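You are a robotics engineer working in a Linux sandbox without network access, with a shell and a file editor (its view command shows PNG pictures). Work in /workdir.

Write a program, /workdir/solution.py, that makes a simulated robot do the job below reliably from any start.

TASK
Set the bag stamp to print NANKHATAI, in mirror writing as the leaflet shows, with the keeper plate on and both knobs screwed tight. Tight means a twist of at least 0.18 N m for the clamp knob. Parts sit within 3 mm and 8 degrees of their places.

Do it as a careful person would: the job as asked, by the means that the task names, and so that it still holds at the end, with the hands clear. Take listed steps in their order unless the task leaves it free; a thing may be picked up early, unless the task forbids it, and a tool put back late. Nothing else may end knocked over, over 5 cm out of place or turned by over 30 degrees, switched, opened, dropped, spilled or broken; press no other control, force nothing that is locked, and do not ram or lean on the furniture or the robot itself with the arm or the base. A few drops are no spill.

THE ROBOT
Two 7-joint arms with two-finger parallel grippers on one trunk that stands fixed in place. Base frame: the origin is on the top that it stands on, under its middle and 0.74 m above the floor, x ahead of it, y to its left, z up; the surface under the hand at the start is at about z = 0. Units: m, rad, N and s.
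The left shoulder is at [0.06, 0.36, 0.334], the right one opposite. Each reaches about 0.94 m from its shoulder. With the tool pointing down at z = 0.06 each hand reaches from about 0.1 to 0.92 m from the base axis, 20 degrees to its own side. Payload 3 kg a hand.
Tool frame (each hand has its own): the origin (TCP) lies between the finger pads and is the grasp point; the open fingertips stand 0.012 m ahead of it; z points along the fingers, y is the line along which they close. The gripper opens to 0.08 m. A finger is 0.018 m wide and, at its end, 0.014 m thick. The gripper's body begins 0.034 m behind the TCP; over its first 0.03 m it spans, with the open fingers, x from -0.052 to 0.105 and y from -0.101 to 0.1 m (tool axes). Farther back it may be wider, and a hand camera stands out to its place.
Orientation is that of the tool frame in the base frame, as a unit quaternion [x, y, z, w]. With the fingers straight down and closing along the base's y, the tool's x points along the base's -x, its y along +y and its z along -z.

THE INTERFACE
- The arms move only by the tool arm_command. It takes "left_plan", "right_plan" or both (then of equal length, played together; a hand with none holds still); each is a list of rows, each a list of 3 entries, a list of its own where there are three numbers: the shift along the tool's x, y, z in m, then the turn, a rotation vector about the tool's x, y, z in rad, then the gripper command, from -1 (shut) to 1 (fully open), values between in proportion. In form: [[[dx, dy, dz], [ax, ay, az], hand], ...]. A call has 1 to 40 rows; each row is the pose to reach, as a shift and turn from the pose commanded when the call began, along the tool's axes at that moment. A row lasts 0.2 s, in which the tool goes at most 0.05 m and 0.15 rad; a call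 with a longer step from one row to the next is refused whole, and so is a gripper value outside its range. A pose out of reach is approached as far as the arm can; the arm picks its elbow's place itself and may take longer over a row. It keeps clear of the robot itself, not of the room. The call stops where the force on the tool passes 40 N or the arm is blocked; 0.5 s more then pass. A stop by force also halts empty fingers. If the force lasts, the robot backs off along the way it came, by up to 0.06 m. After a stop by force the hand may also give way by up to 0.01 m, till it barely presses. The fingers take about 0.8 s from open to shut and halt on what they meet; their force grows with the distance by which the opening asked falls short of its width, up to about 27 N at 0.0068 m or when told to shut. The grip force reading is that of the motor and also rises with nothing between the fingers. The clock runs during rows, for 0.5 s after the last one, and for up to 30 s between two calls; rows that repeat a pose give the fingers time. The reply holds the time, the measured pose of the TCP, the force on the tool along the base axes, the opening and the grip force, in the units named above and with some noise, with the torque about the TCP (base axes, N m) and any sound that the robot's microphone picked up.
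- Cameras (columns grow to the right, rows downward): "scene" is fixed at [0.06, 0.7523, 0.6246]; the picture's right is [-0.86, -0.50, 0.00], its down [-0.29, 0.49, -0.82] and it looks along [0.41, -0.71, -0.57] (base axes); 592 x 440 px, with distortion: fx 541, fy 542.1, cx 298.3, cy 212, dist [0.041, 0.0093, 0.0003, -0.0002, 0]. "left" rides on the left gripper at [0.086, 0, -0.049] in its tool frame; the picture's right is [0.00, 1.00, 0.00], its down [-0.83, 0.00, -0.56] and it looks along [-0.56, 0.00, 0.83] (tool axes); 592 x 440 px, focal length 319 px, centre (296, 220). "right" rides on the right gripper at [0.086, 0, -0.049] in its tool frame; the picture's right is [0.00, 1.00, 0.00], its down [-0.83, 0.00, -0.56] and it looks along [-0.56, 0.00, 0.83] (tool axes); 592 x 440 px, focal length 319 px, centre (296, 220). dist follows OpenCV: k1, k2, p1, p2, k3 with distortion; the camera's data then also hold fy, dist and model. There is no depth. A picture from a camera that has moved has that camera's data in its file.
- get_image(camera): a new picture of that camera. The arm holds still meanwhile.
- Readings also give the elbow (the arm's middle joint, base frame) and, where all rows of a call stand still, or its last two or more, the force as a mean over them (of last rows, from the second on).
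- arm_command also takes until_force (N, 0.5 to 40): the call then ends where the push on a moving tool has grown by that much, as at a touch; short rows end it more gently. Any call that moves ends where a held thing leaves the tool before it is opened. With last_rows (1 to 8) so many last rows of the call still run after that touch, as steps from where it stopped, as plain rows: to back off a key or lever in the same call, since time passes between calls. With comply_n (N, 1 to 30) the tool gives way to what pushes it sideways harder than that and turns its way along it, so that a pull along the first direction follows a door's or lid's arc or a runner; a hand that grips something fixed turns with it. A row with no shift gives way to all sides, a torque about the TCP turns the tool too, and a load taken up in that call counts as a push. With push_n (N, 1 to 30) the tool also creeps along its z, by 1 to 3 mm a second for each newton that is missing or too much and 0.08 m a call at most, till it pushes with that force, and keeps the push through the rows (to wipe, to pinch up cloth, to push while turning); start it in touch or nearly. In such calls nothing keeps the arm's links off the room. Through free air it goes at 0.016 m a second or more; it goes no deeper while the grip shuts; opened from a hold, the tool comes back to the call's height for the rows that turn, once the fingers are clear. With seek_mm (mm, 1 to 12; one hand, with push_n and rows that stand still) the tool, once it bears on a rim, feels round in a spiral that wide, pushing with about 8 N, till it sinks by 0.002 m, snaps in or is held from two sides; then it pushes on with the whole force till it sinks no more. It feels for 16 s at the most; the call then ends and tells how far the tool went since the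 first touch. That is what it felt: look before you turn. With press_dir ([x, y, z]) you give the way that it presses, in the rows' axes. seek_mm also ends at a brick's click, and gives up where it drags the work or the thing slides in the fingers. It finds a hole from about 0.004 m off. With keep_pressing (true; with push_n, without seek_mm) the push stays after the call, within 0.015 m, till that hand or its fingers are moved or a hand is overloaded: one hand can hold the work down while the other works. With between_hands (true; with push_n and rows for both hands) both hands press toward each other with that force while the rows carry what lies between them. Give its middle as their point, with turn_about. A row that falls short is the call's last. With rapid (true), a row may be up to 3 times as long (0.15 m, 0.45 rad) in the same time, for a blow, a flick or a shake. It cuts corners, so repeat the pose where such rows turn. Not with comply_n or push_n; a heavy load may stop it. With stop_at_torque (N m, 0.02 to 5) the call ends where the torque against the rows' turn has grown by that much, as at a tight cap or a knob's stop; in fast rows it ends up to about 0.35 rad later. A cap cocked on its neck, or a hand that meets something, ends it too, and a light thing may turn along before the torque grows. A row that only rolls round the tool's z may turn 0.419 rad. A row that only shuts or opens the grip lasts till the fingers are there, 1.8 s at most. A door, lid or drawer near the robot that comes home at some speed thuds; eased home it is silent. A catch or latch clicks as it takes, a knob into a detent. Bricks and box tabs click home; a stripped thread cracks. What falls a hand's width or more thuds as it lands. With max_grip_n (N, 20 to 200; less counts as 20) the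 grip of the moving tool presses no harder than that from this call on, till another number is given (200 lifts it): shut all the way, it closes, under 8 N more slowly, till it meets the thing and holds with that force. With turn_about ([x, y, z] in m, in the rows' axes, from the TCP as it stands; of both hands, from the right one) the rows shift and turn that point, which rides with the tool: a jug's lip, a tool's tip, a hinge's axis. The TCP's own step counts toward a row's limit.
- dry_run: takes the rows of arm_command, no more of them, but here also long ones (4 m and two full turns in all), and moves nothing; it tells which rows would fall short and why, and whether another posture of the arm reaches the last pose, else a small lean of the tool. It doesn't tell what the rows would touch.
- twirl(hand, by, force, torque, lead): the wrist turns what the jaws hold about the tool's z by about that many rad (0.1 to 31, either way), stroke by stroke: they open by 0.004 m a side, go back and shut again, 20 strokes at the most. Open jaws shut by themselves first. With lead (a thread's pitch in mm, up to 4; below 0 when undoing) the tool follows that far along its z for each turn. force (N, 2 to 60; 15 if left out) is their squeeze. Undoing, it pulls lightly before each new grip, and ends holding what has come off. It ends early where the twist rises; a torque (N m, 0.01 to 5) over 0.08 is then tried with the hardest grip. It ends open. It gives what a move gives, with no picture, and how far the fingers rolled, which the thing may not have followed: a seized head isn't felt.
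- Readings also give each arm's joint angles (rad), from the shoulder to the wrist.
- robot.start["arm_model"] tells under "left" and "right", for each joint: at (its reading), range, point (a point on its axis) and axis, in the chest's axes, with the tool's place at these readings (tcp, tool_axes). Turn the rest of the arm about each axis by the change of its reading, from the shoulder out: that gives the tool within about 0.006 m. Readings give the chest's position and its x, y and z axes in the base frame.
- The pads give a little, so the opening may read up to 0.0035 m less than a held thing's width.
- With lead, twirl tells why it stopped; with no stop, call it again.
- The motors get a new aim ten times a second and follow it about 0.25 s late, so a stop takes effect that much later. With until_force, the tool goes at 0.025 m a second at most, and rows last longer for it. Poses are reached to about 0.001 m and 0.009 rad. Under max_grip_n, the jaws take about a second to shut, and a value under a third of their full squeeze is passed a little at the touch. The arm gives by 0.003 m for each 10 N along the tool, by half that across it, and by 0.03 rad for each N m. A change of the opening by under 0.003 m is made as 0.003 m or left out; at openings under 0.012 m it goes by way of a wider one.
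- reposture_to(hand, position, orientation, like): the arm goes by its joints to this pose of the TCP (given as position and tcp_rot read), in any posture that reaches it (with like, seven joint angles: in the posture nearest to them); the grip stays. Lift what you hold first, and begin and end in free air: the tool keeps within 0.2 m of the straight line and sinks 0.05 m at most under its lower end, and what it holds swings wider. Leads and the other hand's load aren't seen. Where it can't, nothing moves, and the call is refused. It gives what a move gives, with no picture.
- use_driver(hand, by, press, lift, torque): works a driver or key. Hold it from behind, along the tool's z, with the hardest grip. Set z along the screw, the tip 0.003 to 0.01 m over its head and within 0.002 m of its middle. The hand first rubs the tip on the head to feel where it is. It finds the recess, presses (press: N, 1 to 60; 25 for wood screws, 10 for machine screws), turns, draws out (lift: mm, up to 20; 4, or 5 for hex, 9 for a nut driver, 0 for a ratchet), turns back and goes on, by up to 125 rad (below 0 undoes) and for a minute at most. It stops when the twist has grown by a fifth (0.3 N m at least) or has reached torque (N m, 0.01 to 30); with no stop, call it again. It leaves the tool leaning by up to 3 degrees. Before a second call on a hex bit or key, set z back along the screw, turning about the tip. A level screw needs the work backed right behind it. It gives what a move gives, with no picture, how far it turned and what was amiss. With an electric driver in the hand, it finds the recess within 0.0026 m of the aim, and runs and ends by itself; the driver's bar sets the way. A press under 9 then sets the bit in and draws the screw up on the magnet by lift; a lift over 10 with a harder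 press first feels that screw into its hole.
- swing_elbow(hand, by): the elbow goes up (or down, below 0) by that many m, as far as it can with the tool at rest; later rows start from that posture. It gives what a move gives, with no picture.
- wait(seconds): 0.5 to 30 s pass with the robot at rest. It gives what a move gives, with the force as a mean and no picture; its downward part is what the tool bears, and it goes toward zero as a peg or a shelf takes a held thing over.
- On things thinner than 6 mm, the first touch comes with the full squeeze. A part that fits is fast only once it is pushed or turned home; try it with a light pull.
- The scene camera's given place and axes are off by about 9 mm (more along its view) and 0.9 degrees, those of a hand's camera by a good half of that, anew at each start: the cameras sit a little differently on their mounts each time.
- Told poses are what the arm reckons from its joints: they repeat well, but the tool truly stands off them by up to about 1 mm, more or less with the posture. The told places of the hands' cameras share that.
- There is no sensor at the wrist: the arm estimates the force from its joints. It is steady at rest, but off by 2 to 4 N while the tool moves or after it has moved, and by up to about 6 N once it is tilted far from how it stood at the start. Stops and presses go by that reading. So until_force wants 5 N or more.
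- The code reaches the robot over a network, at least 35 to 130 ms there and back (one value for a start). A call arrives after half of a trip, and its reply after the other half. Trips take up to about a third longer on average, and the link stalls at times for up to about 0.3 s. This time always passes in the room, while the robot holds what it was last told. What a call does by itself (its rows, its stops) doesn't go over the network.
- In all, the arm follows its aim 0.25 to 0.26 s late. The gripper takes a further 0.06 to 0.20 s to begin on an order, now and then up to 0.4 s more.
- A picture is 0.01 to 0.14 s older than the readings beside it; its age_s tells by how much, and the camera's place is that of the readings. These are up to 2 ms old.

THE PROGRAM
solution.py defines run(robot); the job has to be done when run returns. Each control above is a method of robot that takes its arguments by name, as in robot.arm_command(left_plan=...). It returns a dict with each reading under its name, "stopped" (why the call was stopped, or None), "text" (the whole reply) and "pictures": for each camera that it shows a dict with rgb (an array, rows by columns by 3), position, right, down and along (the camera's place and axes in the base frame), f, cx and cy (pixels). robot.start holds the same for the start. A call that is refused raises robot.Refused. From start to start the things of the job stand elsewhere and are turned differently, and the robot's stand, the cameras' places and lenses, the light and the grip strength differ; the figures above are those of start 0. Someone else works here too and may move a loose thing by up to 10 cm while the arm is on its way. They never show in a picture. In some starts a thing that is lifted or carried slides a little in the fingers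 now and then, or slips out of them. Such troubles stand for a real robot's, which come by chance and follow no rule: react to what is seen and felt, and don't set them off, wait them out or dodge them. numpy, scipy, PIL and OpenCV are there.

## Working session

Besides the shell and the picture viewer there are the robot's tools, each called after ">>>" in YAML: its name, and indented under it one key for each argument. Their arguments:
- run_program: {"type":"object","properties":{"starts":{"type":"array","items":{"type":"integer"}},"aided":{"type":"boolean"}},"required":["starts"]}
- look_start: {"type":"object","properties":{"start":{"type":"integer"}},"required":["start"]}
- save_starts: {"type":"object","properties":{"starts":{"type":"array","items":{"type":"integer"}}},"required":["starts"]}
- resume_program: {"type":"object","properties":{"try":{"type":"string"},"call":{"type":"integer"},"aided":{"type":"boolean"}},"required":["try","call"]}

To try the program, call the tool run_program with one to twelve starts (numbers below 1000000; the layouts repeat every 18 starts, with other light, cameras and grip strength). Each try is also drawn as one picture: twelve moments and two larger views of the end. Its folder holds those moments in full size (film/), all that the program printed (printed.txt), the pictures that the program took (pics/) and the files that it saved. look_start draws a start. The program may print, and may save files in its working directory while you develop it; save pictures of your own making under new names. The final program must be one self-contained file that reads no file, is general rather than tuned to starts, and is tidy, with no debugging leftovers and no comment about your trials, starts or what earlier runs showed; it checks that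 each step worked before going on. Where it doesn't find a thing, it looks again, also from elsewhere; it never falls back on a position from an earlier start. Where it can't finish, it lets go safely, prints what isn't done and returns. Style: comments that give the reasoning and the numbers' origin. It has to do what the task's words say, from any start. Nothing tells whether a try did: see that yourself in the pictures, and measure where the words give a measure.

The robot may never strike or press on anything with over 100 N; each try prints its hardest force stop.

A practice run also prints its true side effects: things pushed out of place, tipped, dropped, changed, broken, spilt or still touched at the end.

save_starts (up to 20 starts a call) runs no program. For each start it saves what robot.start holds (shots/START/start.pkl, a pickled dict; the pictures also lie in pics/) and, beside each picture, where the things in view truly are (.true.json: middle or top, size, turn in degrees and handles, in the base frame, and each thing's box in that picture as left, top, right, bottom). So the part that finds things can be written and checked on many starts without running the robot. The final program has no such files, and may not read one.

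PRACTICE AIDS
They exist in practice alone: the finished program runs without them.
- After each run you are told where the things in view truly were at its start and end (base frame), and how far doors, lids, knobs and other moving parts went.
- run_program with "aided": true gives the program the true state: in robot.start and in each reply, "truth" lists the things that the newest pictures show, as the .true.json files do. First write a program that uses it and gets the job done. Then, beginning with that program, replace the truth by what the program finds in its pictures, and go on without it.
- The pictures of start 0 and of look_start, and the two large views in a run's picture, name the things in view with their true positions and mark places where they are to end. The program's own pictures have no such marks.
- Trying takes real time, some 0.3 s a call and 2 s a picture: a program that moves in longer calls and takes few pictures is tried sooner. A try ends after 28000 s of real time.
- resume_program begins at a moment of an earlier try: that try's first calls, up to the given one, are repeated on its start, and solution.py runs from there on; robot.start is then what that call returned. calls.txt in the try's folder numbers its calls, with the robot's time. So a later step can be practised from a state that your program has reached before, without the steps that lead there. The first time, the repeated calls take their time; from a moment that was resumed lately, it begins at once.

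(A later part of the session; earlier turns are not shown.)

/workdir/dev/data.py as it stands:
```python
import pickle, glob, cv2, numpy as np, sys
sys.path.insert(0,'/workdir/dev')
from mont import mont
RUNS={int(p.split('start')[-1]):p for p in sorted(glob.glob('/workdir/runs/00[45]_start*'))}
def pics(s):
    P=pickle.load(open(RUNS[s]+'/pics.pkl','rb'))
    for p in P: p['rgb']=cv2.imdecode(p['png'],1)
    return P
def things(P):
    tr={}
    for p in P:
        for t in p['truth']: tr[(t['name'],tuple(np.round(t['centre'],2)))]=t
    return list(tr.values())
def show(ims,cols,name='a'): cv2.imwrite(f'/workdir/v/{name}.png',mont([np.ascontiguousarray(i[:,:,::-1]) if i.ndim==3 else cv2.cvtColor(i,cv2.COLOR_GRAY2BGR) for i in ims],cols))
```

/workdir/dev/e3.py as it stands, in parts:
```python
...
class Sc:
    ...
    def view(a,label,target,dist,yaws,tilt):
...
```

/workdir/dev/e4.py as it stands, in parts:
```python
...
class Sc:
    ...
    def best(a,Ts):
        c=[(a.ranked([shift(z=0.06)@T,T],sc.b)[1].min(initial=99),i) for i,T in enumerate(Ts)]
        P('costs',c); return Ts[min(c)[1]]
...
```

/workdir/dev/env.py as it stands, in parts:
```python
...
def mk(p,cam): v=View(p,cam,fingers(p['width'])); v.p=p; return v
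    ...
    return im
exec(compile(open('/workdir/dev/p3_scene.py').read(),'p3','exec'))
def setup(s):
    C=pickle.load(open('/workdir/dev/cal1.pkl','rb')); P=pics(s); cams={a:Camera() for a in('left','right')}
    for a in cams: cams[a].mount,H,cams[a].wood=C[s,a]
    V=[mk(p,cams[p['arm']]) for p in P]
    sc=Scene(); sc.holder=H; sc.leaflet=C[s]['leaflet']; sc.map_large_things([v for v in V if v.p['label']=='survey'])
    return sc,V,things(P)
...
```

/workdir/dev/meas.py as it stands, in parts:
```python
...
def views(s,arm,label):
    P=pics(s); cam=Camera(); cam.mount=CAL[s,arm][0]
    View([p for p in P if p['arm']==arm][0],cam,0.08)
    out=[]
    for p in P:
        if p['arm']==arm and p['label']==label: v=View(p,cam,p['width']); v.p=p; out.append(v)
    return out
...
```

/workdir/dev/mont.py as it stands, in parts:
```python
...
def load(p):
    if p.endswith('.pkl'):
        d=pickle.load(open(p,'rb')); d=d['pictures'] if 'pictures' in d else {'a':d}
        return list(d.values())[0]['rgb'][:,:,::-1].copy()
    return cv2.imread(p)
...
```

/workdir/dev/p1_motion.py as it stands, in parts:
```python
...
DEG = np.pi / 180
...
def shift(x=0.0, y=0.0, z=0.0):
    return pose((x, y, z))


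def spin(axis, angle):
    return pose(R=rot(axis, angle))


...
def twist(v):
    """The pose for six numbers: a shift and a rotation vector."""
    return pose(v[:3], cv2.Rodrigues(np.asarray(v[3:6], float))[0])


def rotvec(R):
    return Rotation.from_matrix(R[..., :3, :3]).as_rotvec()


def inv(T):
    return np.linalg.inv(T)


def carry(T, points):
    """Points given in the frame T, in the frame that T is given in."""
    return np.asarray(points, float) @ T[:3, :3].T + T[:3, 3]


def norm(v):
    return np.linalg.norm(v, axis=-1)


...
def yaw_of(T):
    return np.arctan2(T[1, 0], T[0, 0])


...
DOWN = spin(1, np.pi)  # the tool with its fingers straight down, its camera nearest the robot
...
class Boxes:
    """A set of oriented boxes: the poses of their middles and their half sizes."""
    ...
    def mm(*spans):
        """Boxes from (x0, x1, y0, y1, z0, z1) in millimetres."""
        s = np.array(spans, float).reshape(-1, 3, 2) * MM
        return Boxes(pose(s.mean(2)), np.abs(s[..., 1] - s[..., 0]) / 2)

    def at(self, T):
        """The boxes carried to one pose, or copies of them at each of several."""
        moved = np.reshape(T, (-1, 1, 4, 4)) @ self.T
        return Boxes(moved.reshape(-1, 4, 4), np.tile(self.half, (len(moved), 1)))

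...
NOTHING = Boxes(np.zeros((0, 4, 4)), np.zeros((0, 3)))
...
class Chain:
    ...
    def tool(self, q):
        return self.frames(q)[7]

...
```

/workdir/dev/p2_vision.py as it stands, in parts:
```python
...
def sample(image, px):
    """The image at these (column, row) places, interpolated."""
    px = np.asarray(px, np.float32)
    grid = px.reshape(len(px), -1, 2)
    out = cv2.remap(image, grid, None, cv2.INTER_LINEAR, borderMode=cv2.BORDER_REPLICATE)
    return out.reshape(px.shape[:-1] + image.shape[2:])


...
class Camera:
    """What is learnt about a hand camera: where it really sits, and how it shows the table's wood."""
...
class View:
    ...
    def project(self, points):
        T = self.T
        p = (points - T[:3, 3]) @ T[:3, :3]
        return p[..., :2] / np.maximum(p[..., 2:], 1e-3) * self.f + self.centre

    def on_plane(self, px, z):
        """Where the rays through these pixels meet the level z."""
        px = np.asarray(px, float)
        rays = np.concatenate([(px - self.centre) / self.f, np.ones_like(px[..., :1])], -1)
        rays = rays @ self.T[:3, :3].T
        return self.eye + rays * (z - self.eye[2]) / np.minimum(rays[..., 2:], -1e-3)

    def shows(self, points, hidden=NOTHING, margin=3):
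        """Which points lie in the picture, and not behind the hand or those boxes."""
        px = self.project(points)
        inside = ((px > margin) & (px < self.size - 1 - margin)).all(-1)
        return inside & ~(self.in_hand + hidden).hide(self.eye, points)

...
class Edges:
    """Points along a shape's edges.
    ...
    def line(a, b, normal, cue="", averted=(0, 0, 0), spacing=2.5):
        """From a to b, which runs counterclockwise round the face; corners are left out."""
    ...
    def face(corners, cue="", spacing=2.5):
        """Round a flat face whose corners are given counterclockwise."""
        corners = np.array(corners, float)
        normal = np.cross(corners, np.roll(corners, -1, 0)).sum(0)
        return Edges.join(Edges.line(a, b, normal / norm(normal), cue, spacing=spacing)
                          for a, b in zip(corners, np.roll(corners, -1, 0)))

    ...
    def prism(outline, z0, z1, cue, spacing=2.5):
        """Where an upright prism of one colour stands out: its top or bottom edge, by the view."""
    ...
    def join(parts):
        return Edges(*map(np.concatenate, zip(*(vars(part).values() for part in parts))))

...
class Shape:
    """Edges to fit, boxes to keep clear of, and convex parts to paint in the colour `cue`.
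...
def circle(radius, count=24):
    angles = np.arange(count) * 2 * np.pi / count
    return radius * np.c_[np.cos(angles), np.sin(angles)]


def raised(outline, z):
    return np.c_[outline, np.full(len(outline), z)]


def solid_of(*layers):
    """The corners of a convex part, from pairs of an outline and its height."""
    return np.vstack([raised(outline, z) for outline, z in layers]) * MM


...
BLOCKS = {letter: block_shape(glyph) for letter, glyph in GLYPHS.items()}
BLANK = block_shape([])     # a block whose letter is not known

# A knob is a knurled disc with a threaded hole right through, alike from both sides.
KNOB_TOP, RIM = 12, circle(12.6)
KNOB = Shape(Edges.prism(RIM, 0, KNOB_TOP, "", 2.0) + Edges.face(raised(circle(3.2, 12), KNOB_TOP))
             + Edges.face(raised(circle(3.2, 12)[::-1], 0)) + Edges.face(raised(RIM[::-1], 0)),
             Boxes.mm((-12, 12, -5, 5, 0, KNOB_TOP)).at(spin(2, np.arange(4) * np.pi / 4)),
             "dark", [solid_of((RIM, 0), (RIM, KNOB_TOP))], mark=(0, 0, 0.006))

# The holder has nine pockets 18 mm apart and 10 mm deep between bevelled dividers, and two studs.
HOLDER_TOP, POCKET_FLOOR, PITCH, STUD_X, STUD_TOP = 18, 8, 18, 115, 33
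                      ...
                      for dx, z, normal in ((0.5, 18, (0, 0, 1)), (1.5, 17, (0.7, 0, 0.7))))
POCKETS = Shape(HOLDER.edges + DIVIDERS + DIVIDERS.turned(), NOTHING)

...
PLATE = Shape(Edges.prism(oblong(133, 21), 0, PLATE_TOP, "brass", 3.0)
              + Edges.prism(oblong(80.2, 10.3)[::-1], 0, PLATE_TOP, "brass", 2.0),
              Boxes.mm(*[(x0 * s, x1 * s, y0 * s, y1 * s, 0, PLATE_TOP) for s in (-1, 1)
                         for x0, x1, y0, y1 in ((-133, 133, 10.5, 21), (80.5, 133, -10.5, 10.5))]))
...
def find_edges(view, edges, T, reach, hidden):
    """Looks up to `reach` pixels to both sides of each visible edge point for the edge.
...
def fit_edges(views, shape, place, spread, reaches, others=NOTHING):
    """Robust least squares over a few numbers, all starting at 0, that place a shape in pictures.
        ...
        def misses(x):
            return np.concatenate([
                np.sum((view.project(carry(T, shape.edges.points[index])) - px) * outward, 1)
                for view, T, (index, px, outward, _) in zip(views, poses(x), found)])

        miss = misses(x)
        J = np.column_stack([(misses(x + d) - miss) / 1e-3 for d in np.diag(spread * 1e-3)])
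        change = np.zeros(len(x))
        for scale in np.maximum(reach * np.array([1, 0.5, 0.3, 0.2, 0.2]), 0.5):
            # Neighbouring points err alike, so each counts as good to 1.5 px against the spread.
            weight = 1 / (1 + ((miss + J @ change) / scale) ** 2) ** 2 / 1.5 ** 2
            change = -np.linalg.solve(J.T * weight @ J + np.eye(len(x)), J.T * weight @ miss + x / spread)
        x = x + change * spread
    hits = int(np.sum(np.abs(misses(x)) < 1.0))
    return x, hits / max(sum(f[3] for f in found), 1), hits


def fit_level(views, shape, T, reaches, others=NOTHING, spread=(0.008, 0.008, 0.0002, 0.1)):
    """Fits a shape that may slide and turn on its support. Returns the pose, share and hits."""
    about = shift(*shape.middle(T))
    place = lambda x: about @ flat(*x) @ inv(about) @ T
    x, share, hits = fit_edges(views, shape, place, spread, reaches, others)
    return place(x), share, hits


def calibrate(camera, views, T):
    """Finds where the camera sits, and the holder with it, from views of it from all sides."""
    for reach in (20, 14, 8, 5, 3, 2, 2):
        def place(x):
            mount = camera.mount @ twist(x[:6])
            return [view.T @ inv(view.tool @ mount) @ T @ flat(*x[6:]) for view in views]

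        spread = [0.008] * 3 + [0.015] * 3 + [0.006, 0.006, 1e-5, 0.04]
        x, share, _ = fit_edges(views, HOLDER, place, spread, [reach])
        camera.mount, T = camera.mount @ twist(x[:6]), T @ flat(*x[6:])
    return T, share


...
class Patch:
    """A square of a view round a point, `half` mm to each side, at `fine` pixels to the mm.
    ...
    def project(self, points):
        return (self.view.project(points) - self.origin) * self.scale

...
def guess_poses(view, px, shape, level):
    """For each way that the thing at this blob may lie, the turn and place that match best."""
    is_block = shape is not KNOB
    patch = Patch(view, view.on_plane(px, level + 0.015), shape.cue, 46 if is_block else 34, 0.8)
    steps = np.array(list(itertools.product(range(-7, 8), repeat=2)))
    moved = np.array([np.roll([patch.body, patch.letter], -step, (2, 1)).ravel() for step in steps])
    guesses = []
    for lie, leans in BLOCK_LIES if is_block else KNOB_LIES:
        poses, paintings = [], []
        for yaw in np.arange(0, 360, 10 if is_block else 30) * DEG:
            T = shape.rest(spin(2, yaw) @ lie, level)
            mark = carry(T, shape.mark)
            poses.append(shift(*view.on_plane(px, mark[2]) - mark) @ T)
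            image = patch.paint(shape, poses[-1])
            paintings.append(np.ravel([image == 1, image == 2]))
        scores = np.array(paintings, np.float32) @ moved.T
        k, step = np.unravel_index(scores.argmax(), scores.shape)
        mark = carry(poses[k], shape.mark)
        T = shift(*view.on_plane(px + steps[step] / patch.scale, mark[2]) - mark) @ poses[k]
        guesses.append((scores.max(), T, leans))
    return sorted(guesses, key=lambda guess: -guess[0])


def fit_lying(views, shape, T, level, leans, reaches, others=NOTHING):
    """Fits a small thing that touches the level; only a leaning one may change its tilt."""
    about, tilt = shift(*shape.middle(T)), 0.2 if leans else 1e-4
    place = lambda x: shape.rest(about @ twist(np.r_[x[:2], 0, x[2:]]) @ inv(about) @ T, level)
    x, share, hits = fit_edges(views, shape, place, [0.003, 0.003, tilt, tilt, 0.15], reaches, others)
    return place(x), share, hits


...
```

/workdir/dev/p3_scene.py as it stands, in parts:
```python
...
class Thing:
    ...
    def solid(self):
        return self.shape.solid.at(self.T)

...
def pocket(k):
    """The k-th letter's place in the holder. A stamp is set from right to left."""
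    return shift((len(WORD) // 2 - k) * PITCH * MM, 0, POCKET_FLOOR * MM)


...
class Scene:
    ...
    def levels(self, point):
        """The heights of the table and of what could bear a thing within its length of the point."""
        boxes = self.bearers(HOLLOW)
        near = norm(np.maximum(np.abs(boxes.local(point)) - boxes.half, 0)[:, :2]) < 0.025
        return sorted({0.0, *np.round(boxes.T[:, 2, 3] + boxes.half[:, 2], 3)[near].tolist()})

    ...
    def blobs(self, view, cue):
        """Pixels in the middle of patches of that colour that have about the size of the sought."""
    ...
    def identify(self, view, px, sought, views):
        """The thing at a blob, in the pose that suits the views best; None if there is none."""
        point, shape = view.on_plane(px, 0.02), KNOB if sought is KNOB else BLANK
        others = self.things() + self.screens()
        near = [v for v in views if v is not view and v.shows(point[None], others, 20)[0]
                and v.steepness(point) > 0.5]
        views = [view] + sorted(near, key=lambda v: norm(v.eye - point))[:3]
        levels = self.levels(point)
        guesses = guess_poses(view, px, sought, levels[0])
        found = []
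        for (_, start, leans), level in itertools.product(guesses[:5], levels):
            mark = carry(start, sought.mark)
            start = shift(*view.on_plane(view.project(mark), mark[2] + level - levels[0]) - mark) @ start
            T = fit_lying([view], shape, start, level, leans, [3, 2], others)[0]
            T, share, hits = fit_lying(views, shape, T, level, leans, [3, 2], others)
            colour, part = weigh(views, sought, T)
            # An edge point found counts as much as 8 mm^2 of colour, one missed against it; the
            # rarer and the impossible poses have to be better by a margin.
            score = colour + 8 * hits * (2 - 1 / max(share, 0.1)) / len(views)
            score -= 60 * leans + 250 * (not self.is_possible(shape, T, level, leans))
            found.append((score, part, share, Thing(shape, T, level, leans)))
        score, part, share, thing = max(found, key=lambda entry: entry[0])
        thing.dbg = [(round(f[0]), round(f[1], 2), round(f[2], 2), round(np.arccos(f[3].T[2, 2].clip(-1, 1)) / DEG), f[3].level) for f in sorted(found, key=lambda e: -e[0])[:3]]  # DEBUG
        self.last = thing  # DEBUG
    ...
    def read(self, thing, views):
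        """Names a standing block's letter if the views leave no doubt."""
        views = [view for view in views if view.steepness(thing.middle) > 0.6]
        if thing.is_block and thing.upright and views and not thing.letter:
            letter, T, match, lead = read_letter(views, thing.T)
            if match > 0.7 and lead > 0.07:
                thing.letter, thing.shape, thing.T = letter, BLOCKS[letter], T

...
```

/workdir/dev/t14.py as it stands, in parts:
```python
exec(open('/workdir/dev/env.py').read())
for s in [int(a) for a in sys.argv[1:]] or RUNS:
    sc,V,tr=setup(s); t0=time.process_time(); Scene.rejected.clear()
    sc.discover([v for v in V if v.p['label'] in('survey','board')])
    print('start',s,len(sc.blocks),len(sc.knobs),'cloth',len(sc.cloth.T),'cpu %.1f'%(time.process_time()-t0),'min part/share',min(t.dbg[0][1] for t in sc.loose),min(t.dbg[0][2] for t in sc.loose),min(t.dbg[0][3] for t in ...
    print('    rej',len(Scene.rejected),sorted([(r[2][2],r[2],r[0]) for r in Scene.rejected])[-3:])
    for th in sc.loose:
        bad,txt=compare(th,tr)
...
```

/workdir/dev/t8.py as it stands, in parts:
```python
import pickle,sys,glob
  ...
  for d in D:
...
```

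```bash
cd /workdir && export OMP_NUM_THREADS=1 && cat > dev/t22.py <<'EOF'
exec(open('/workdir/dev/env.py').read())
s=8
sc,V,tr=setup(s)
t=[t for t in tr if 'knob' in t['name'] and t['tilt']>5][0]; print(t); mid=np.array(t['centre'])
vs=[v for v in V if v.p['label'] in('knob','plate')]+[v for v in V if v.p['label']=='survey'][:2]
for v in vs:
    for px,pt in sc.blobs(v,'dark'):
        if norm(pt-mid)<.03:
            print(v.p['label'],v.eye,px,[(round(g[0]),round(np.arccos(g[1][2,2])/DEG),round(np.arctan2(g[1][1,2],g[1][0,2])/DEG)) for g in guess_poses(v,px,KNOB,0)])
            print(sc.identify(v,px,KNOB,vs) is not None, sc.last.dbg, sc.last.middle-mid)
EOF
python3 dev/t22.py
```

```text
{'name': 'clamp knob', 'centre': [0.237, -0.525, 0.011], 'size': [0.026, 0.026, 0.012], 'yaw': 34.0, 'tilt': 38, 'foot_top_z': [-0.005, 0.027]}
knob [ 0.21 -0.56  0.14] [286. 212.] [(258, 20, -150), (255, 0, 0), (244, 40, 90), (228, 90, 60)]
False [(64, 0.43, 0.54, 35), (64, 0.43, 0.54, 0, 0.008), (57, 0.53, 0.54, 17, 0.0), (47, 0.51, 0.47, 0, 0.0)] [-0. -0.  0.]
survey [ 0.31 -0.42  0.33] [179.  92.] [(178, 90, -90), (149, 20, 60), (148, 40, -120), (113, 0, 0)]
False [(337, 0.5, 0.54, 38), (337, 0.5, 0.6, 37, 0.0), (335, 0.38, 0.6, 0, 0.008), (299, 0.65, 0.48, 90, 0.0)] [-0.  0.  0.]
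```

```bash
cd /workdir && export OMP_NUM_THREADS=1 && python3 - <<'EOF'
s=open('dev/p3_scene.py').read()
def rep(a,b):
    global s
    assert s.count(a)==1,(s.count(a),a)
    s=s.replace(a,b)
rep('''        guesses = guess_poses(view, px, sought, levels[0])
        found = []
        for (_, start, leans), level in itertools.product(guesses[:5], levels):
            mark = carry(start, sought.mark)
            start = shift(*view.on_plane(view.project(mark), mark[2] + level - levels[0]) - mark) @ start
            T = fit_lying([view], shape, start, level, leans, [3, 2], others)[0]
            T, share, hits = fit_lying(views, shape, T, level, leans, [3, 2], others)
''','''        # One view can leave a tilt ambiguous, so the guesses come from two.
        guesses = [(view, *guess) for guess in guess_poses(view, px, sought, levels[0])[:5]]
        point = carry(guesses[0][1], sought.mark)
        for v in views[1:2]:
            guesses += [(v, *guess) for guess in guess_poses(v, v.project(point), sought, levels[0])[:3]]
        found = []
        for (v, start, leans), level in itertools.product(guesses, levels):
            mark = carry(start, sought.mark)
            start = shift(*v.on_plane(v.project(mark), mark[2] + level - levels[0]) - mark) @ start
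            T = fit_lying([v], shape, start, level, leans, [4, 2], others)[0]
            T, share, hits = fit_lying(views, shape, T, level, leans, [5, 3, 2, 2], others)
''')
open('dev/p3_scene.py','w').write(s)
s=open('dev/p2_vision.py').read()
rep('''    return sorted(guesses, key=lambda guess: -guess[0])''','''    return [guess[1:] for guess in sorted(guesses, key=lambda guess: -guess[0])]''')
rep('''the turn and place that match best."""''','''the pose that matches best and whether it
    leans; the best first."""''')
open('dev/p2_vision.py','w').write(s)
EOF
sed -i 's/,\[(round(g\[0\]).*$/)/' dev/t22.py; python3 dev/t22.py; python3 dev/t14.py | grep -v '  rej' | cut -c1-200
```

```text
{'name': 'clamp knob', 'centre': [0.237, -0.525, 0.011], 'size': [0.026, 0.026, 0.012], 'yaw': 34.0, 'tilt': 38, 'foot_top_z': [-0.005, 0.027]}
knob [ 0.21 -0.56  0.14] [286. 212.]
False [(269, 0.67, 0.54, 37), (269, 0.67, 0.44, 90, 0.0), (245, 0.53, 0.48, 34, 0.0), (236, 0.37, 0.57, 15, 0.008)] [ 0. -0.  0.]
survey [ 0.31 -0.42  0.33] [179.  92.]
True [(448, 0.53, 0.7, 46), (448, 0.53, 0.7, 29, 0.0), (360, 0.38, 0.63, 0, 0.008), (286, 0.54, 0.53, 34, 0.0)] [0. 0. 0.]
start 0 11 2 cloth 11 cpu 9.0 min part/share 0.59 0.73 55 lead 1
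start 12 11 2 cloth 11 cpu 9.7 min part/share 0.58 0.71 48 lead 0
BAD  n - tilt 63/70 e [ 0.6  0.6 -1.6] dyaw 0.0 1 [(679, 0.93, 0.84, 79), (679, 0.93, 0.64, 70, 0.0), (673, 0.92, 0.64, 71, 0.0), (588, 0.87, 0.62, 76, 0.0)]
start 15 11 2 cloth 13 cpu 9.8 min part/share 0.52 0.69 48 lead 4
BAD  h - tilt 90/78 e [ 1.7 -0.8  2.9] dyaw 0.0 1 [(726, 0.75, 0.69, 63), (726, 0.75, 0.59, 78, 0.0), (678, 0.8, 0.48, 90, 0.0), (649, 0.8, 0.45, 90, 0.0)]
start 2 11 2 cloth 13 cpu 8.7 min part/share 0.66 0.72 57 lead 0
start 5 11 2 cloth 11 cpu 9.7 min part/share 0.42 0.68 48 lead 0
start 6 11 2 cloth 13 cpu 9.6 min part/share 0.65 0.74 52 lead 0
start 7 11 2 cloth 11 cpu 9.4 min part/share 0.64 0.72 54 lead 0
start 8 11 2 cloth 7 cpu 8.6 min part/share 0.46 0.63 45 lead 1
start 9 11 2 cloth 11 cpu 9.6 min part/share 0.59 0.72 46 lead 0
```

```bash
cd /workdir && export OMP_NUM_THREADS=1 && python3 - <<'EOF'
s=open('dev/p2_vision.py').read()
def rep(a,b):
    global s
    assert s.count(a)==1,(s.count(a),a)
    s=s.replace(a,b)
rep('''    hits = int(np.sum(np.abs(misses(x)) < 1.0))
''','''    # An edge counts as found within a pixel, or close up within the shapes' own accuracy.
    near = [np.full(len(f[0]), max(1, 0.00055 * view.f / norm(view.eye - T[:3, 3])))
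            for view, T, f in zip(views, poses(x), found)]
    hits = int(np.sum(np.abs(misses(x)) < np.concatenate(near)))
''')
rep('''def calibrate(camera''','''def fit_held(view, shape, held):
    """Where a held thing really is, in tool axes; also the share and number of edge points found.

    The pads fix its side and two of its turns. It may have turned about their axis, and slid
    between them, above all downward; the search starts from three amounts of that.
    """
    down = view.tool[2, :3] * [-1, 0, -1]
    down /= norm(down)
    across = np.cross([0, 1, 0], down)
    spread = [0.003, 0.0015, 0.0005, 0.015, 0.06, 0.015]
    fits = []
    for slid in (0, 0.004, 0.008):
        slide = lambda x: (slid + x[0]) * down + x[1] * across + [0, x[2], 0]
        moved = lambda x: shift(*slide(x)) @ twist(np.r_[0, 0, 0, x[3:]]) @ held
        x, share, hits = fit_edges([view], shape, lambda x: view.tool @ moved(x), spread, [7, 4, 3, 2])
        fits.append((moved(x), share, hits))
    return max(fits, key=lambda fit: fit[1] * fit[2])


def fit_holder(view, T, others):
    """Refits the holder in a close view. Its dividers show several edges side by side, so the fit
    starts from three places along it."""
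    spread = (0.003, 0.003, 0.0003, 0.03)
    fits = [fit_level([view], POCKETS, T @ shift(x=dx), [6, 3, 2, 2], others, spread)
            for dx in (0, -0.0012, 0.0012)]
    return max(fits, key=lambda fit: fit[1])


def calibrate(camera''')
open('dev/p2_vision.py','w').write(s)
EOF
cat > dev/t23.py <<'EOF'
exec(open('/workdir/dev/env.py').read())
C=pickle.load(open('/workdir/dev/cal1.pkl','rb')); cams={a:Camera() for a in('left','right')}
for a in cams: cams[a].mount,H,cams[a].wood=C[0,a]; print(a,H[:3,3]*1e3,yaw_of(H)/DEG)
P=pickle.load(open('runs/006_start0/pics.pkl','rb')); ims=[]
def dots(v,sh,T,im,others=NOTHING,col=(0,255,255)):
    idx,px,o,n=find_edges(v,sh.edges,T,2,Boxes(sh.solid.T,sh.solid.half-.001).at(T)+others)
    for q in v.project(carry(T,sh.edges.points[idx])): cv2.circle(im,tuple(np.rint(q).astype(int)),1,col,-1)
for i,p in enumerate(P):
    p['rgb']=cv2.imdecode(p['png'],1); v=mk(p,cams[p['arm']]); im=p['rgb'].copy(); out=f"{i} {p['label']} "
    held=NOTHING
    if p['label'] in('gripped','held','over'):
        sh,z=(BLOCKS['K'],.0245) if i<7 else (BLOCKS['H'],.0245) if i<14 else (PLATE,.0105) if i<20 else (KNOB,.0145)
        fits=[fit_held(v,sh,inv(shift(z=z)@spin(2,y)@DOWN))+(y,) for y in (0,np.pi)]
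        G,share,hits,y=max(fits,key=lambda f:f[1]); E=G@shift(z=z)@spin(2,y)@DOWN
        out+=f"held {E[:3,3]*1e3} rot {rotvec(E)/DEG} share {share:.2f} {hits} "; dots(v,sh,v.tool@G,im); held=sh.solid.at(v.tool@G)
    if p['label'] in('over','after','in'):
        oth=held+sum((BLANK.solid.at(H@pocket(k)) for k in ([] if i<5 else [3] if i<12 else [3,4])),NOTHING)
        if i>17: oth+=PLATE.solid.at(H@shift(z=.018))
        T,share,hits=fit_holder(v,H,oth); E=inv(H)@T
        out+=f"holder {E[:3,3]*1e3} {yaw_of(E)/DEG:.2f} share {share:.2f} {hits}"; dots(v,POCKETS,T,im,oth,(255,0,255))
    if len(out)>20: print(out)
    if i in(4,10,13,17,23,28): ims.append(im)
show(ims,2)
EOF
python3 dev/t23.py
```

```text
left [ 304.72 -105.02   -0.  ] 151.49280044889306
right [ 304.8  -105.28   -0.  ] 151.96357521924136
2 gripped held [ 0.38  0.21 -0.36] rot [-0.18  0.04  0.08] share 0.79 26 
3 held held [ 0.44  0.19 -0.36] rot [-0.26 -0.1   0.14] share 0.91 30 
4 over held [0.07 0.24 3.09] rot [-0.16  2.31  0.07] share 0.98 54 holder [nan nan nan] nan share 0.00 0
5 in holder [nan nan nan] nan share 0.00 0
6 after holder [nan nan nan] nan share 0.00 0
9 gripped held [ 0.36  0.24 -0.58] rot [-0.29  1.19  0.09] share 0.93 38 
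10 held held [ 0.32  0.22 -0.54] rot [-0.27  1.22  0.17] share 0.95 39 
11 over held [ 0.87  0.17 -0.41] rot [-0.13  3.81  0.08] share 0.82 40 holder [nan nan nan] nan share 0.00 0
12 in holder [nan nan nan] nan share 0.00 0
13 after holder [nan nan nan] nan share 0.00 0
15 gripped held [-0.61 -0.2   1.16] rot [ 0.38  1.23 -0.23] share 0.84 174 
16 held held [-0.6  -0.07  1.72] rot [ 0.26  0.2  -0.04] share 0.68 137 
17 over held [-0.45 -0.06  3.86] rot [ 0.26  0.25 -0.11] share 0.79 166 holder [nan nan nan] nan share 0.00 0
18 in holder [nan nan nan] nan share 0.00 0
19 after holder [nan nan nan] nan share 0.00 0
21 gripped held [ 0.4  -0.08 -0.06] rot [-0.03  0.24 -0.01] share 0.83 40 
22 held held [-0.15 -0.08  0.3 ] rot [-0.02  0.49  0.  ] share 0.58 28 
23 over held [-0.13 -0.1   0.3 ] rot [0.01 0.97 0.  ] share 0.71 34 holder [nan nan nan] nan share 0.00 0
24 in holder [nan nan nan] nan share 0.00 0
28 after holder [nan nan nan] nan share 0.00 0
30 gripped held [-0.32 -0.12 -0.03] rot [0.01 0.99 0.  ] share 0.88 43 
31 held held [-0.15 -0.15 -0.04] rot [ 0.05  0.91 -0.  ] share 0.62 31 p2_vision:208: RuntimeWarning: Mean of empty slice.
numpy/_core/_methods.py:136: RuntimeWarning: invalid value encountered in divide
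  ret = um.true_divide(
```

View /workdir/v/a.png

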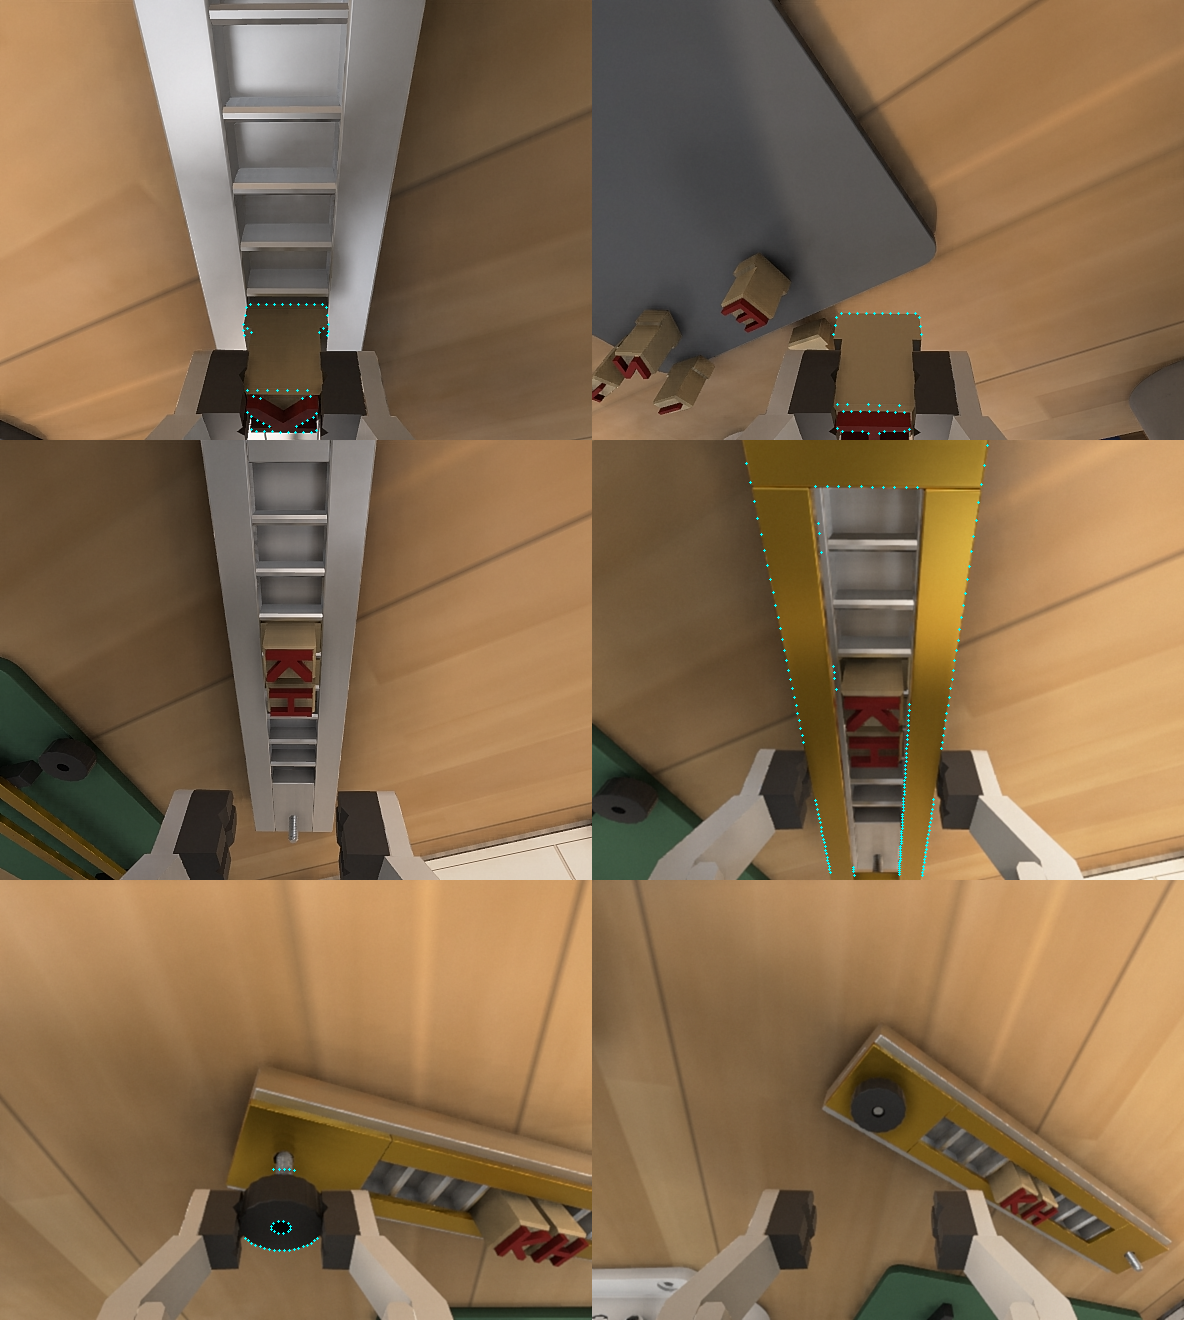

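```bash
cd /workdir && export OMP_NUM_THREADS=1 && cat > dev/t24.py <<'EOF'
exec(open('/workdir/dev/env.py').read())
P=pickle.load(open('runs/006_start0/pics.pkl','rb')); ims=[]
g=lambda im:np.uint8(255*(im/255.)**0.55)
for i,(x,y) in ((22,(281,335)),(31,(281,335)),(23,(281,325)),(20,(283,255)),(17,(30,365)),(13,(65,325))):
    im=cv2.imdecode(P[i]['png'],1); ims.append(g(cv2.resize(cv2.getRectSubPix(im,(130,130),(x,y)),(390,390),interpolation=cv2.INTER_CUBIC)))
n=0
for s in (8,9):
    sc,V,tr=setup(s); t=[t for t in tr if 'knob' in t['name'] and t['tilt']>5][0]; mid=np.array(t['centre'])
    for v in sorted([v for v in V if v.shows(mid[None],margin=15)[0]],key=lambda v:norm(v.eye-mid))[:3]:
        p=Patch(v,mid,'dark',24,8.125); px=p.origin+np.stack(np.meshgrid(*[np.arange(p.size)]*2),-1)/p.scale
        ims.append(g(np.clip(sample(v.rgb,px),0,255)))
show(ims,3)
EOF
python3 dev/t24.py
```

```text
(no output)
```

View /workdir/v/a.png

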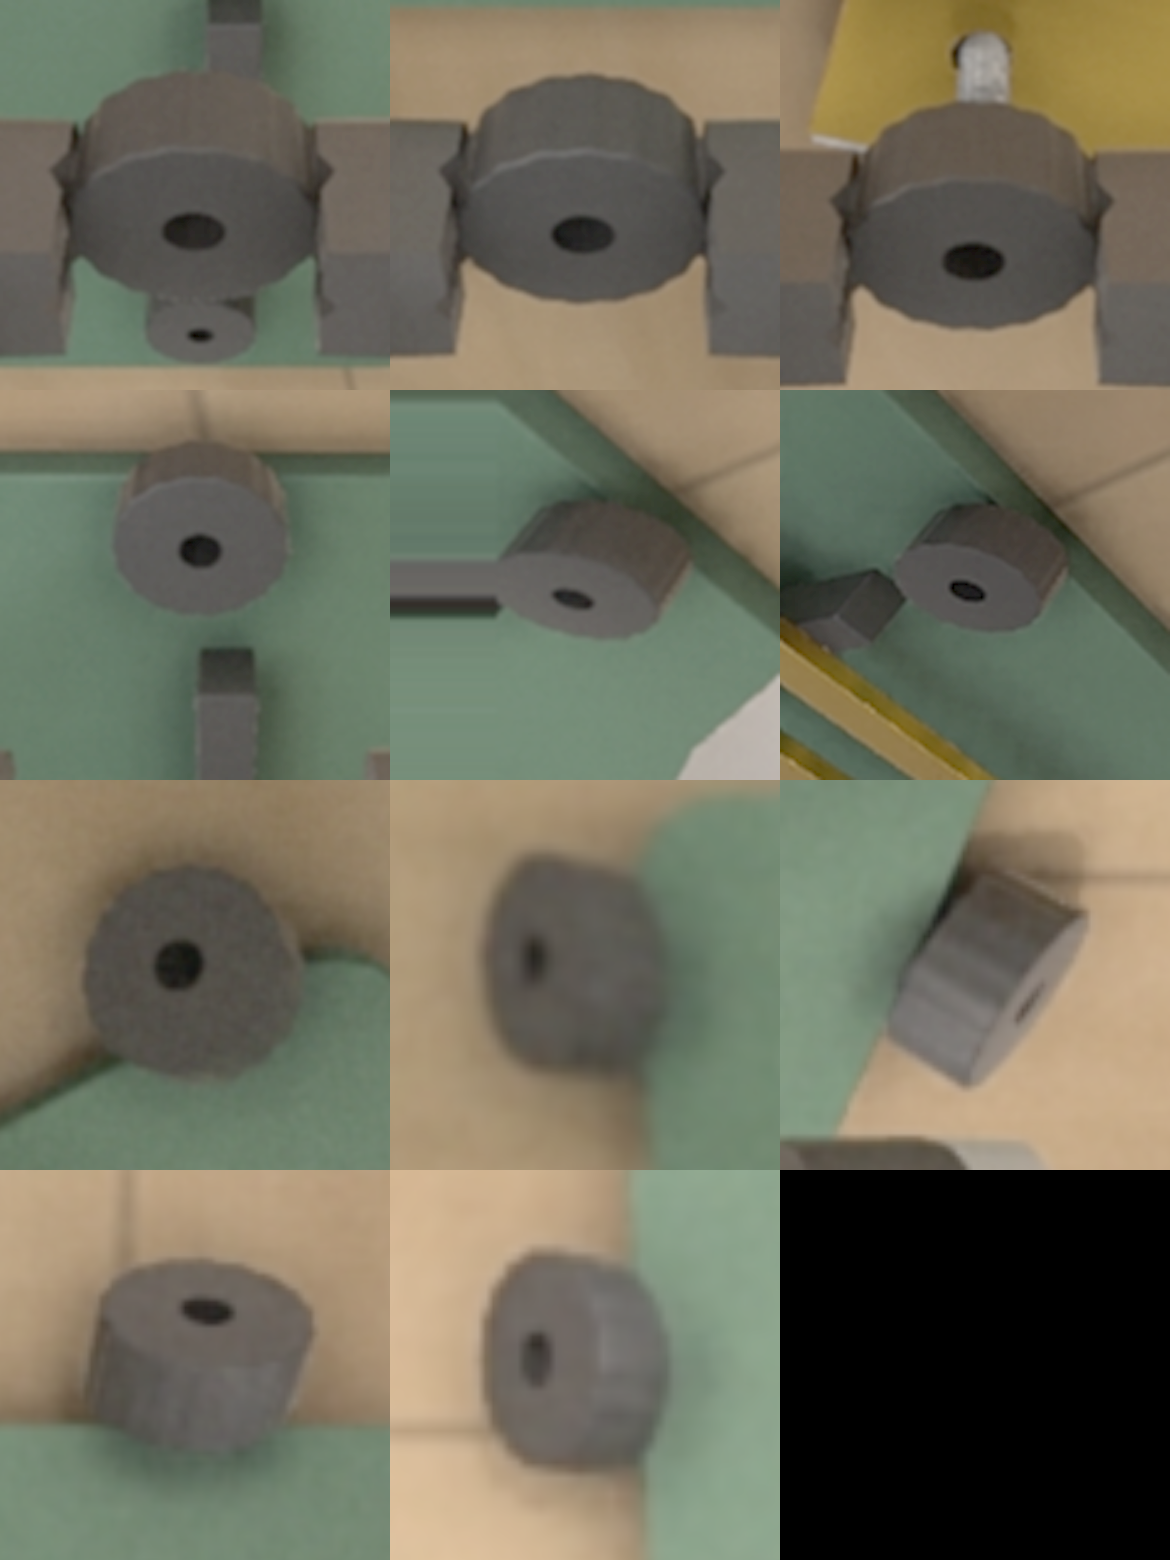

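```bash
cd /workdir && export OMP_NUM_THREADS=1 && sed -i 's/DIVIDERS.turned(), NOTHING)/DIVIDERS.turned(), HOLLOW)/' dev/p2_vision.py && cat > dev/t25.py <<'EOF'
exec(open('/workdir/dev/env.py').read())
C=pickle.load(open('/workdir/dev/cal1.pkl','rb')); cam=Camera(); cam.mount,H,cam.wood=C[0,'right']
P=pickle.load(open('runs/006_start0/pics.pkl','rb')); HV=[]
for i in (21,22,23,30,31):
    p=P[i]; p['rgb']=cv2.imdecode(p['png'],1); HV.append(mk(p,cam))
L=[]
for s in (8,9):
    sc,V,tr=setup(s); t=[t for t in tr if 'knob' in t['name'] and t['tilt']>5][0]; mid=np.array(t['centre'])
    vs=sorted([v for v in V if v.shows(mid[None],margin=15)[0]],key=lambda v:norm(v.eye-mid))[:3]
    az=-90 if s==8 else -90
    L.append((vs,mid))
for r1,r0,z0 in [(12.6,12.6,0),(12.6,12.6,1),(12.6,12.6,2),(12.6,12.6,3),(12.6,12,0),(12.6,11.5,0),(12.6,11,0),(12.8,12,1),(12.8,11.5,0)]:
    e=Edges.face(raised(circle(r1),12),'',2)+Edges.face(raised(circle(3.2,12),12))
    low=Edges.prism(circle(r0),z0,12,'',2); keep=low.points[:,2]<.006
    e+=Edges(*(v[keep] for v in vars(low).values()))
    K=replace(KNOB,edges=e)
    out=f'{r1} {r0} {z0}: '
    for v in HV:
        G0=inv(shift(z=.0145)@DOWN); G,share,hits=fit_held(v,K,G0); E=G@inv(G0); out+=f"{share:.2f}({E[2,3]*1e3:.1f},{rotvec(E)[1]/DEG:.0f}) "
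    for vs,mid in L:
        best=[]
        for az in range(0,360,45):
            T0=shift(*mid)@spin(2,az*DEG)@spin(1,38*DEG)@shift(z=-.006); A=shift(*mid)
            pl=lambda x:A@twist(np.r_[x,0])@inv(A)@T0
            x,share,hits=fit_edges(vs,K,pl,[.002,.002,.002,.2,.2],[6,4,3,2,2]); best.append((share,np.arccos(pl(x)[2,2])/DEG,x[2]*1e3))
        out+=' | %.2f %.0f %.1f'%max(best)
    print(out)
EOF
python3 dev/t25.py; python3 dev/t23.py | grep holder
```

```text
12.6 12.6 0: 0.86(0.4,-1) 0.73(0.3,1) 0.79(0.4,1) 0.90(0.3,-1) 0.72(0.0,1)  | 0.68 40 1.4 | 0.75 39 -0.2
12.6 12.6 1: 0.73(0.6,-1) 0.85(0.8,-0) 0.79(0.5,1) 0.88(-0.2,-1) 0.81(0.2,1)  | 0.83 40 1.4 | 0.83 39 -0.4
12.6 12.6 2: 0.95(0.7,-1) 0.97(0.3,1) 1.00(0.4,1) 0.99(0.4,-1) 1.00(0.1,1)  | 0.88 39 1.2 | 0.93 39 -0.3
12.6 12.6 3: 0.97(0.0,-1) 0.85(-0.1,1) 0.86(0.0,1) 0.99(-0.4,-0) 0.80(-0.2,1)  | 0.87 39 1.3 | 0.80 38 -0.1
12.6 12 0: 0.81(0.5,-1) 0.78(0.6,0) 0.85(0.4,1) 0.91(0.0,-1) 0.76(0.1,1)  | 0.78 39 1.2 | 0.73 39 -0.4
12.6 11.5 0: 0.79(0.6,-1) 0.84(0.5,0) 0.85(0.3,1) 0.93(-0.1,-1) 0.83(0.3,1)  | 0.91 40 1.7 | 0.80 39 -0.5
12.6 11 0: 0.93(0.5,-1) 0.93(0.2,1) 0.98(0.4,1) 0.92(-0.0,-1) 0.98(0.1,1)  | 0.88 40 1.6 | 0.88 39 -0.4
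12.8 12 1: 0.99(0.8,-1) 0.94(0.4,1) 0.99(0.7,1) 0.90(0.3,-0) 0.97(0.3,2)  | 0.92 41 1.6 | 0.86 40 -0.6
12.8 11.5 0: 0.81(0.6,-1) 0.82(0.4,1) 0.84(0.5,1) 0.93(0.0,-0) 0.79(0.4,1)  | 0.92 41 1.8 | 0.79 40 -0.5
4 over held [0.07 0.24 3.09] rot [-0.16  2.31  0.07] share 0.98 54 holder [ 0.1   0.4  -0.26] -0.45 share 0.90 137
5 in holder [ 0.04  0.32 -0.28] -0.46 share 0.96 136
6 after holder [-0.22  0.3   0.07] -0.49 share 0.92 234
11 over held [ 0.87  0.17 -0.41] rot [-0.13  3.81  0.08] share 0.82 40 holder [-0.34 -0.78 -0.2 ] -0.44 share 1.00 118
12 in holder [-0.22 -0.35 -0.1 ] -0.42 share 0.97 103
13 after holder [-0.3  -0.24 -0.06] -0.44 share 0.87 208
17 over held [-0.45 -0.06  3.86] rot [ 0.26  0.25 -0.11] share 0.79 166 holder [-0.42 -0.    0.01] 0.16 share 0.73 66
18 in holder [-0.57  0.11 -0.33] 0.06 share 0.94 144
19 after holder [-0.16 -0.16 -0.01] 0.06 share 0.86 215
23 over held [-0.13 -0.1   0.3 ] rot [0.01 0.97 0.  ] share 0.71 34 holder [ 0.03 -0.1   0.1 ] 0.14 share 0.75 95
24 in holder [ 0.61 -0.59  0.03] 0.12 share 0.77 70
28 after holder [2.9  0.79 0.19] 0.11 share 0.85 224
```

```bash
cd /workdir && export OMP_NUM_THREADS=1 && python3 - <<'EOF'
s=open('dev/p2_vision.py').read()
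i,j=s.index('# A knob is a knurled'),s.index('# The holder has nine')
s=s[:i]+'''# A knob is a knurled disc with a threaded hole right through and a collar 2 mm high beneath.
KNOB_TOP, RIM, COLLAR, BORE = 12, circle(12.6), circle(7), circle(3.2, 12)
KNOB = Shape(Edges.join(Edges.face(raised(outline, z), spacing=2.0) for outline, z in (
                 (RIM, KNOB_TOP), (BORE, KNOB_TOP), (RIM[::-1], 2), (COLLAR[::-1], 0), (BORE[::-1], 0)))
             + Edges.join(Edges.line((*a, z), (*b, z), np.r_[a + b, 0] / norm(a + b), averted=(0, 0, up))
                          for a, b in zip(RIM, np.roll(RIM, -1, 0)) for z, up in ((2, -1), (KNOB_TOP, 1))),
             Boxes.mm((-12, 12, -5, 5, 0, KNOB_TOP)).at(spin(2, np.arange(4) * np.pi / 4)),
             "dark", [solid_of((COLLAR, 0), (RIM, 2), (RIM, KNOB_TOP))], mark=(0, 0, 0.007))

'''+s[j:]
open('dev/p2_vision.py','w').write(s)
EOF
cat dev/t9.py; cat dev/e5.py | head -60
```

```text
exec(open('/workdir/dev/t8.py').read().split("if __name__")[0])
E_=[d for d in D if d['kind']=='edge' and d['own'] and np.abs(d['got']-d['q']).max()<0.06]
def pairs(arm,q,mirror):
    B=BALLS.copy(); 
    if mirror: B[:,2]*=-1
    F=CH[arm].frames(np.reshape(q,(-1,7)))
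    joint=np.r_[B[:,0].astype(int),[7]*len(HAND_BALLS)]; ball=np.vstack([B[:,1:]*MM,HAND_BALLS])
    m=np.einsum("bnij,bj->nbi",F[joint,:,:3,:3],ball[:,:3])+F[joint,:,:3,3].swapaxes(0,1); r=ball[:,3]
    return (norm(m[:,12:,None]-m[:,None,:7])-r[:7]-r[12:,None])
for arm in ('left','right'):
  for d in E_:
    if d['arm']!=arm or not d['refused']: continue
    o=[]
    for mir in (0,1):
        G=pairs(arm,d['q'],mir)[0]; i,j=np.unravel_index(G.argmin(),G.shape); o.append('%5.0f (%2d,%d)'%(G.min()*1e3,i+12,j))
    print(arm[0],d['q'],*o)
import pickle, time
class Sc:
    def __init__(s, st):
        s.b=TABLE+Boxes.mm((150,520,-600,600,0,42),(760,900,-1000,1000,0,1000),(450,600,-420,340,0,100),(500,700,-420,340,0,200),(550,700,-420,340,0,280))
    def obstacles(s): return s.b
def run(robot):
    log=open('log.txt','w')
    def P(*a): print(*a,file=log,flush=True)
    st=robot.start; sc=Sc(st)
    L=Arm(robot,'left',sc); R=Arm(robot,'right',sc); L.other=R; R.other=L
    rng=np.random.default_rng(int(abs(L.T[0,3])*1e5)+int(abs(R.T[1,3])*1e4))
    def park(a):
        s=1 if a is L else -1
        a.go([shift(0.36,0.56*s,0.42)@spin(2,0.5*s)@DOWN])
    for a in (L,R): a.glide(shift(z=0.38-a.T[2,3])@a.aim,step=0.045)
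    park(L); park(R)
    data=[]
    real=Arm.reposture
    def logged(a,q):
        q0=a.q.copy()
        try: real(a,q); data.append(dict(kind='move',arm=a.name,q0=q0,q=q,got=a.q.copy(),other=a.other.q.copy(),ok=True))
        except Trouble as e: data.append(dict(kind='move',arm=a.name,q0=q0,q=q,other=a.other.q.copy(),ok=False,why=str(e))); raise
    Arm.reposture=logged
    for a,own,n in ((L,True,22),(R,False,10),(R,True,8)):
        col=(a if own else a.other).chain.shoulder*[1,1,0]
        for i in range(n):
            az=rng.uniform(-1.3,1.3) if own else rng.uniform(-1.5,0.3); z=rng.uniform(0.07,0.12)
            Rr=spin(2,rng.uniform(-np.pi,np.pi))@DOWN@spin(1,rng.uniform(-.5,.5))
            at=lambda r: shift(*(col+[r*np.cos(az),r*np.sin(az),z]))@Rr
            try: a.go([at(0.29)])
            except Trouble as e: P('skip',e); continue
            rs=np.arange(0.28,0.05,-0.006); qs=[]; q=a.q[None]; A=at(0.29)
            for r in rs:
                q,ok=a.chain.follow(q,A,at(r)); A=at(r)
                if not ok[0]: break
                qs.append(q[0])
            if not qs: continue
            txt=robot.dry_run(**{a.name+'_plan':a.rows([at(r) for r in rs])})['text']
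            gap=a.link_gap(np.array(qs),NOTHING); q0=a.q.copy(); refused=[]
            for k in range(len(qs)-1,-1,-1):
                if gap[k]<-0.04: continue
                T=a.chain.tool(qs[k])
                try: o=a.read(robot.reposture_to(hand=a.name,position=T[:3,3].tolist(),like=qs[k].tolist(),orientation=Rotation.from_matrix(T[:3,:3]).as_quat().tolist())); a.aim=a.T
                except robot.Refused as e: refused.append((qs[k],str(e))); continue
                data.append(dict(kind='edge',arm=a.name,own=own,q0=q0,q=qs[k],got=a.q.copy(),refused=refused,other=a.other.q.copy(),txt=txt,qs=qs))
                P(a.name,own,'r %.3f of %.3f'%(rs[k],rs[len(qs)-1]),'gap %.3f'%gap[k],'dq %.2f'%np.abs(a.q-qs[k]).max(),o['stopped'],a.q.round(2),len(refused),refused[-1][1] if refused else '','|',txt)
                try: logged(a,q0)
                except Trouble as e: P('back',e); a.move(at(0.29))
                break
        try: park(a)
        except Trouble as e: P('park',e); break
        pickle.dump(data,open('data.pkl','wb'))
    pickle.dump(data,open('data.pkl','wb'))
```

```bash
cd /workdir && export OMP_NUM_THREADS=1 && python3 - <<'EOF'
import json,glob
keys=set()
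for f in glob.glob('shots/*/pics/*.true.json'):
    d=json.load(open(f))
    L=d if isinstance(d,list) else d.get('things',d)
    for t in L: keys|=set(t) if isinstance(t,dict) else {t}
print(keys); print(glob.glob('shots/0/*')+glob.glob('shots/0/pics/*'))
ys=[]
for s in range(18):
    for f in glob.glob(f'shots/{s}/pics/*scene.true.json'):
        d=json.load(open(f)); L=d if isinstance(d,list) else d.get('things',d)
        ys+=[(s,t['yaw']) for t in L if 'holder' in t['name']]
print(ys)
print([t for t in L if 'holder' in t['name']])
EOF
ls runs/006_start0 | head; grep -n -i "twirl\|twist" runs/006_start0/log.txt | cut -c1-700 | head -8
```

```text
{'centre', 'tilt', 'foot_top_z', 'box', 'yaw', 'size', 'name'}
['shots/0/start.pkl', 'shots/0/pics', 'shots/0/pics/000_scene.png', 'shots/0/pics/000_left.json', 'shots/0/pics/000_left.png', 'shots/0/pics/000_scene.json', 'shots/0/pics/000_scene.true.json', 'shots/0/pics/000_right.true.json', 'shots/0/pics/000_right.png', 'shots/0/pics/000_left.true.json', 'shots/0/pics/000_right.json']
[(0, 152.0), (1, -13.0), (2, -19.0), (3, 8.0), (4, -158.0), (5, 41.0), (6, -9.0), (7, 59.0), (8, 165.0), (9, -173.0), (10, 166.0), (11, -52.0), (12, 154.0), (13, -101.0), (14, 17.0), (15, 168.0), (16, -178.0), (17, 46.0)]
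[{'name': 'stamp holder', 'centre': [0.341, -0.06, 0.017], 'size': [0.266, 0.052, 0.033], 'yaw': 46.0, 'tilt': 0, 'foot_top_z': [0.0, 0.033], 'box': [214, 175, 280, 280]}]
calls.txt
film
film.png
log.txt
pics
pics.pkl
printed.txt
solution.py
127:pic twirl [('stamp holder', [0.305, -0.105, 0.017], 152.0, 0), ('clamp knob', [0.203, -0.051, 0.031], -57.0, 0), ('clamp knob', [0.275, -0.372, 0.014], -4.0, 0)]
152:pic twirl [('stamp holder', [0.303, -0.105, 0.017], 152.0, 0), ('clamp knob', [0.201, -0.051, 0.029], 123.0, 0), ('clamp knob', [0.275, -0.372, 0.014], -4.0, 0)]
176:stopped: the twist at the wrist rose to the torque asked for
177:the twist at the wrist rose to the torque asked for
178:pic twirl [('stamp holder', [0.302, -0.105, 0.017], 152.0, 0), ('clamp knob', [0.201, -0.051, 0.028], 176.0, 0), ('clamp knob', [0.275, -0.372, 0.014], -4.0, 0)]
```

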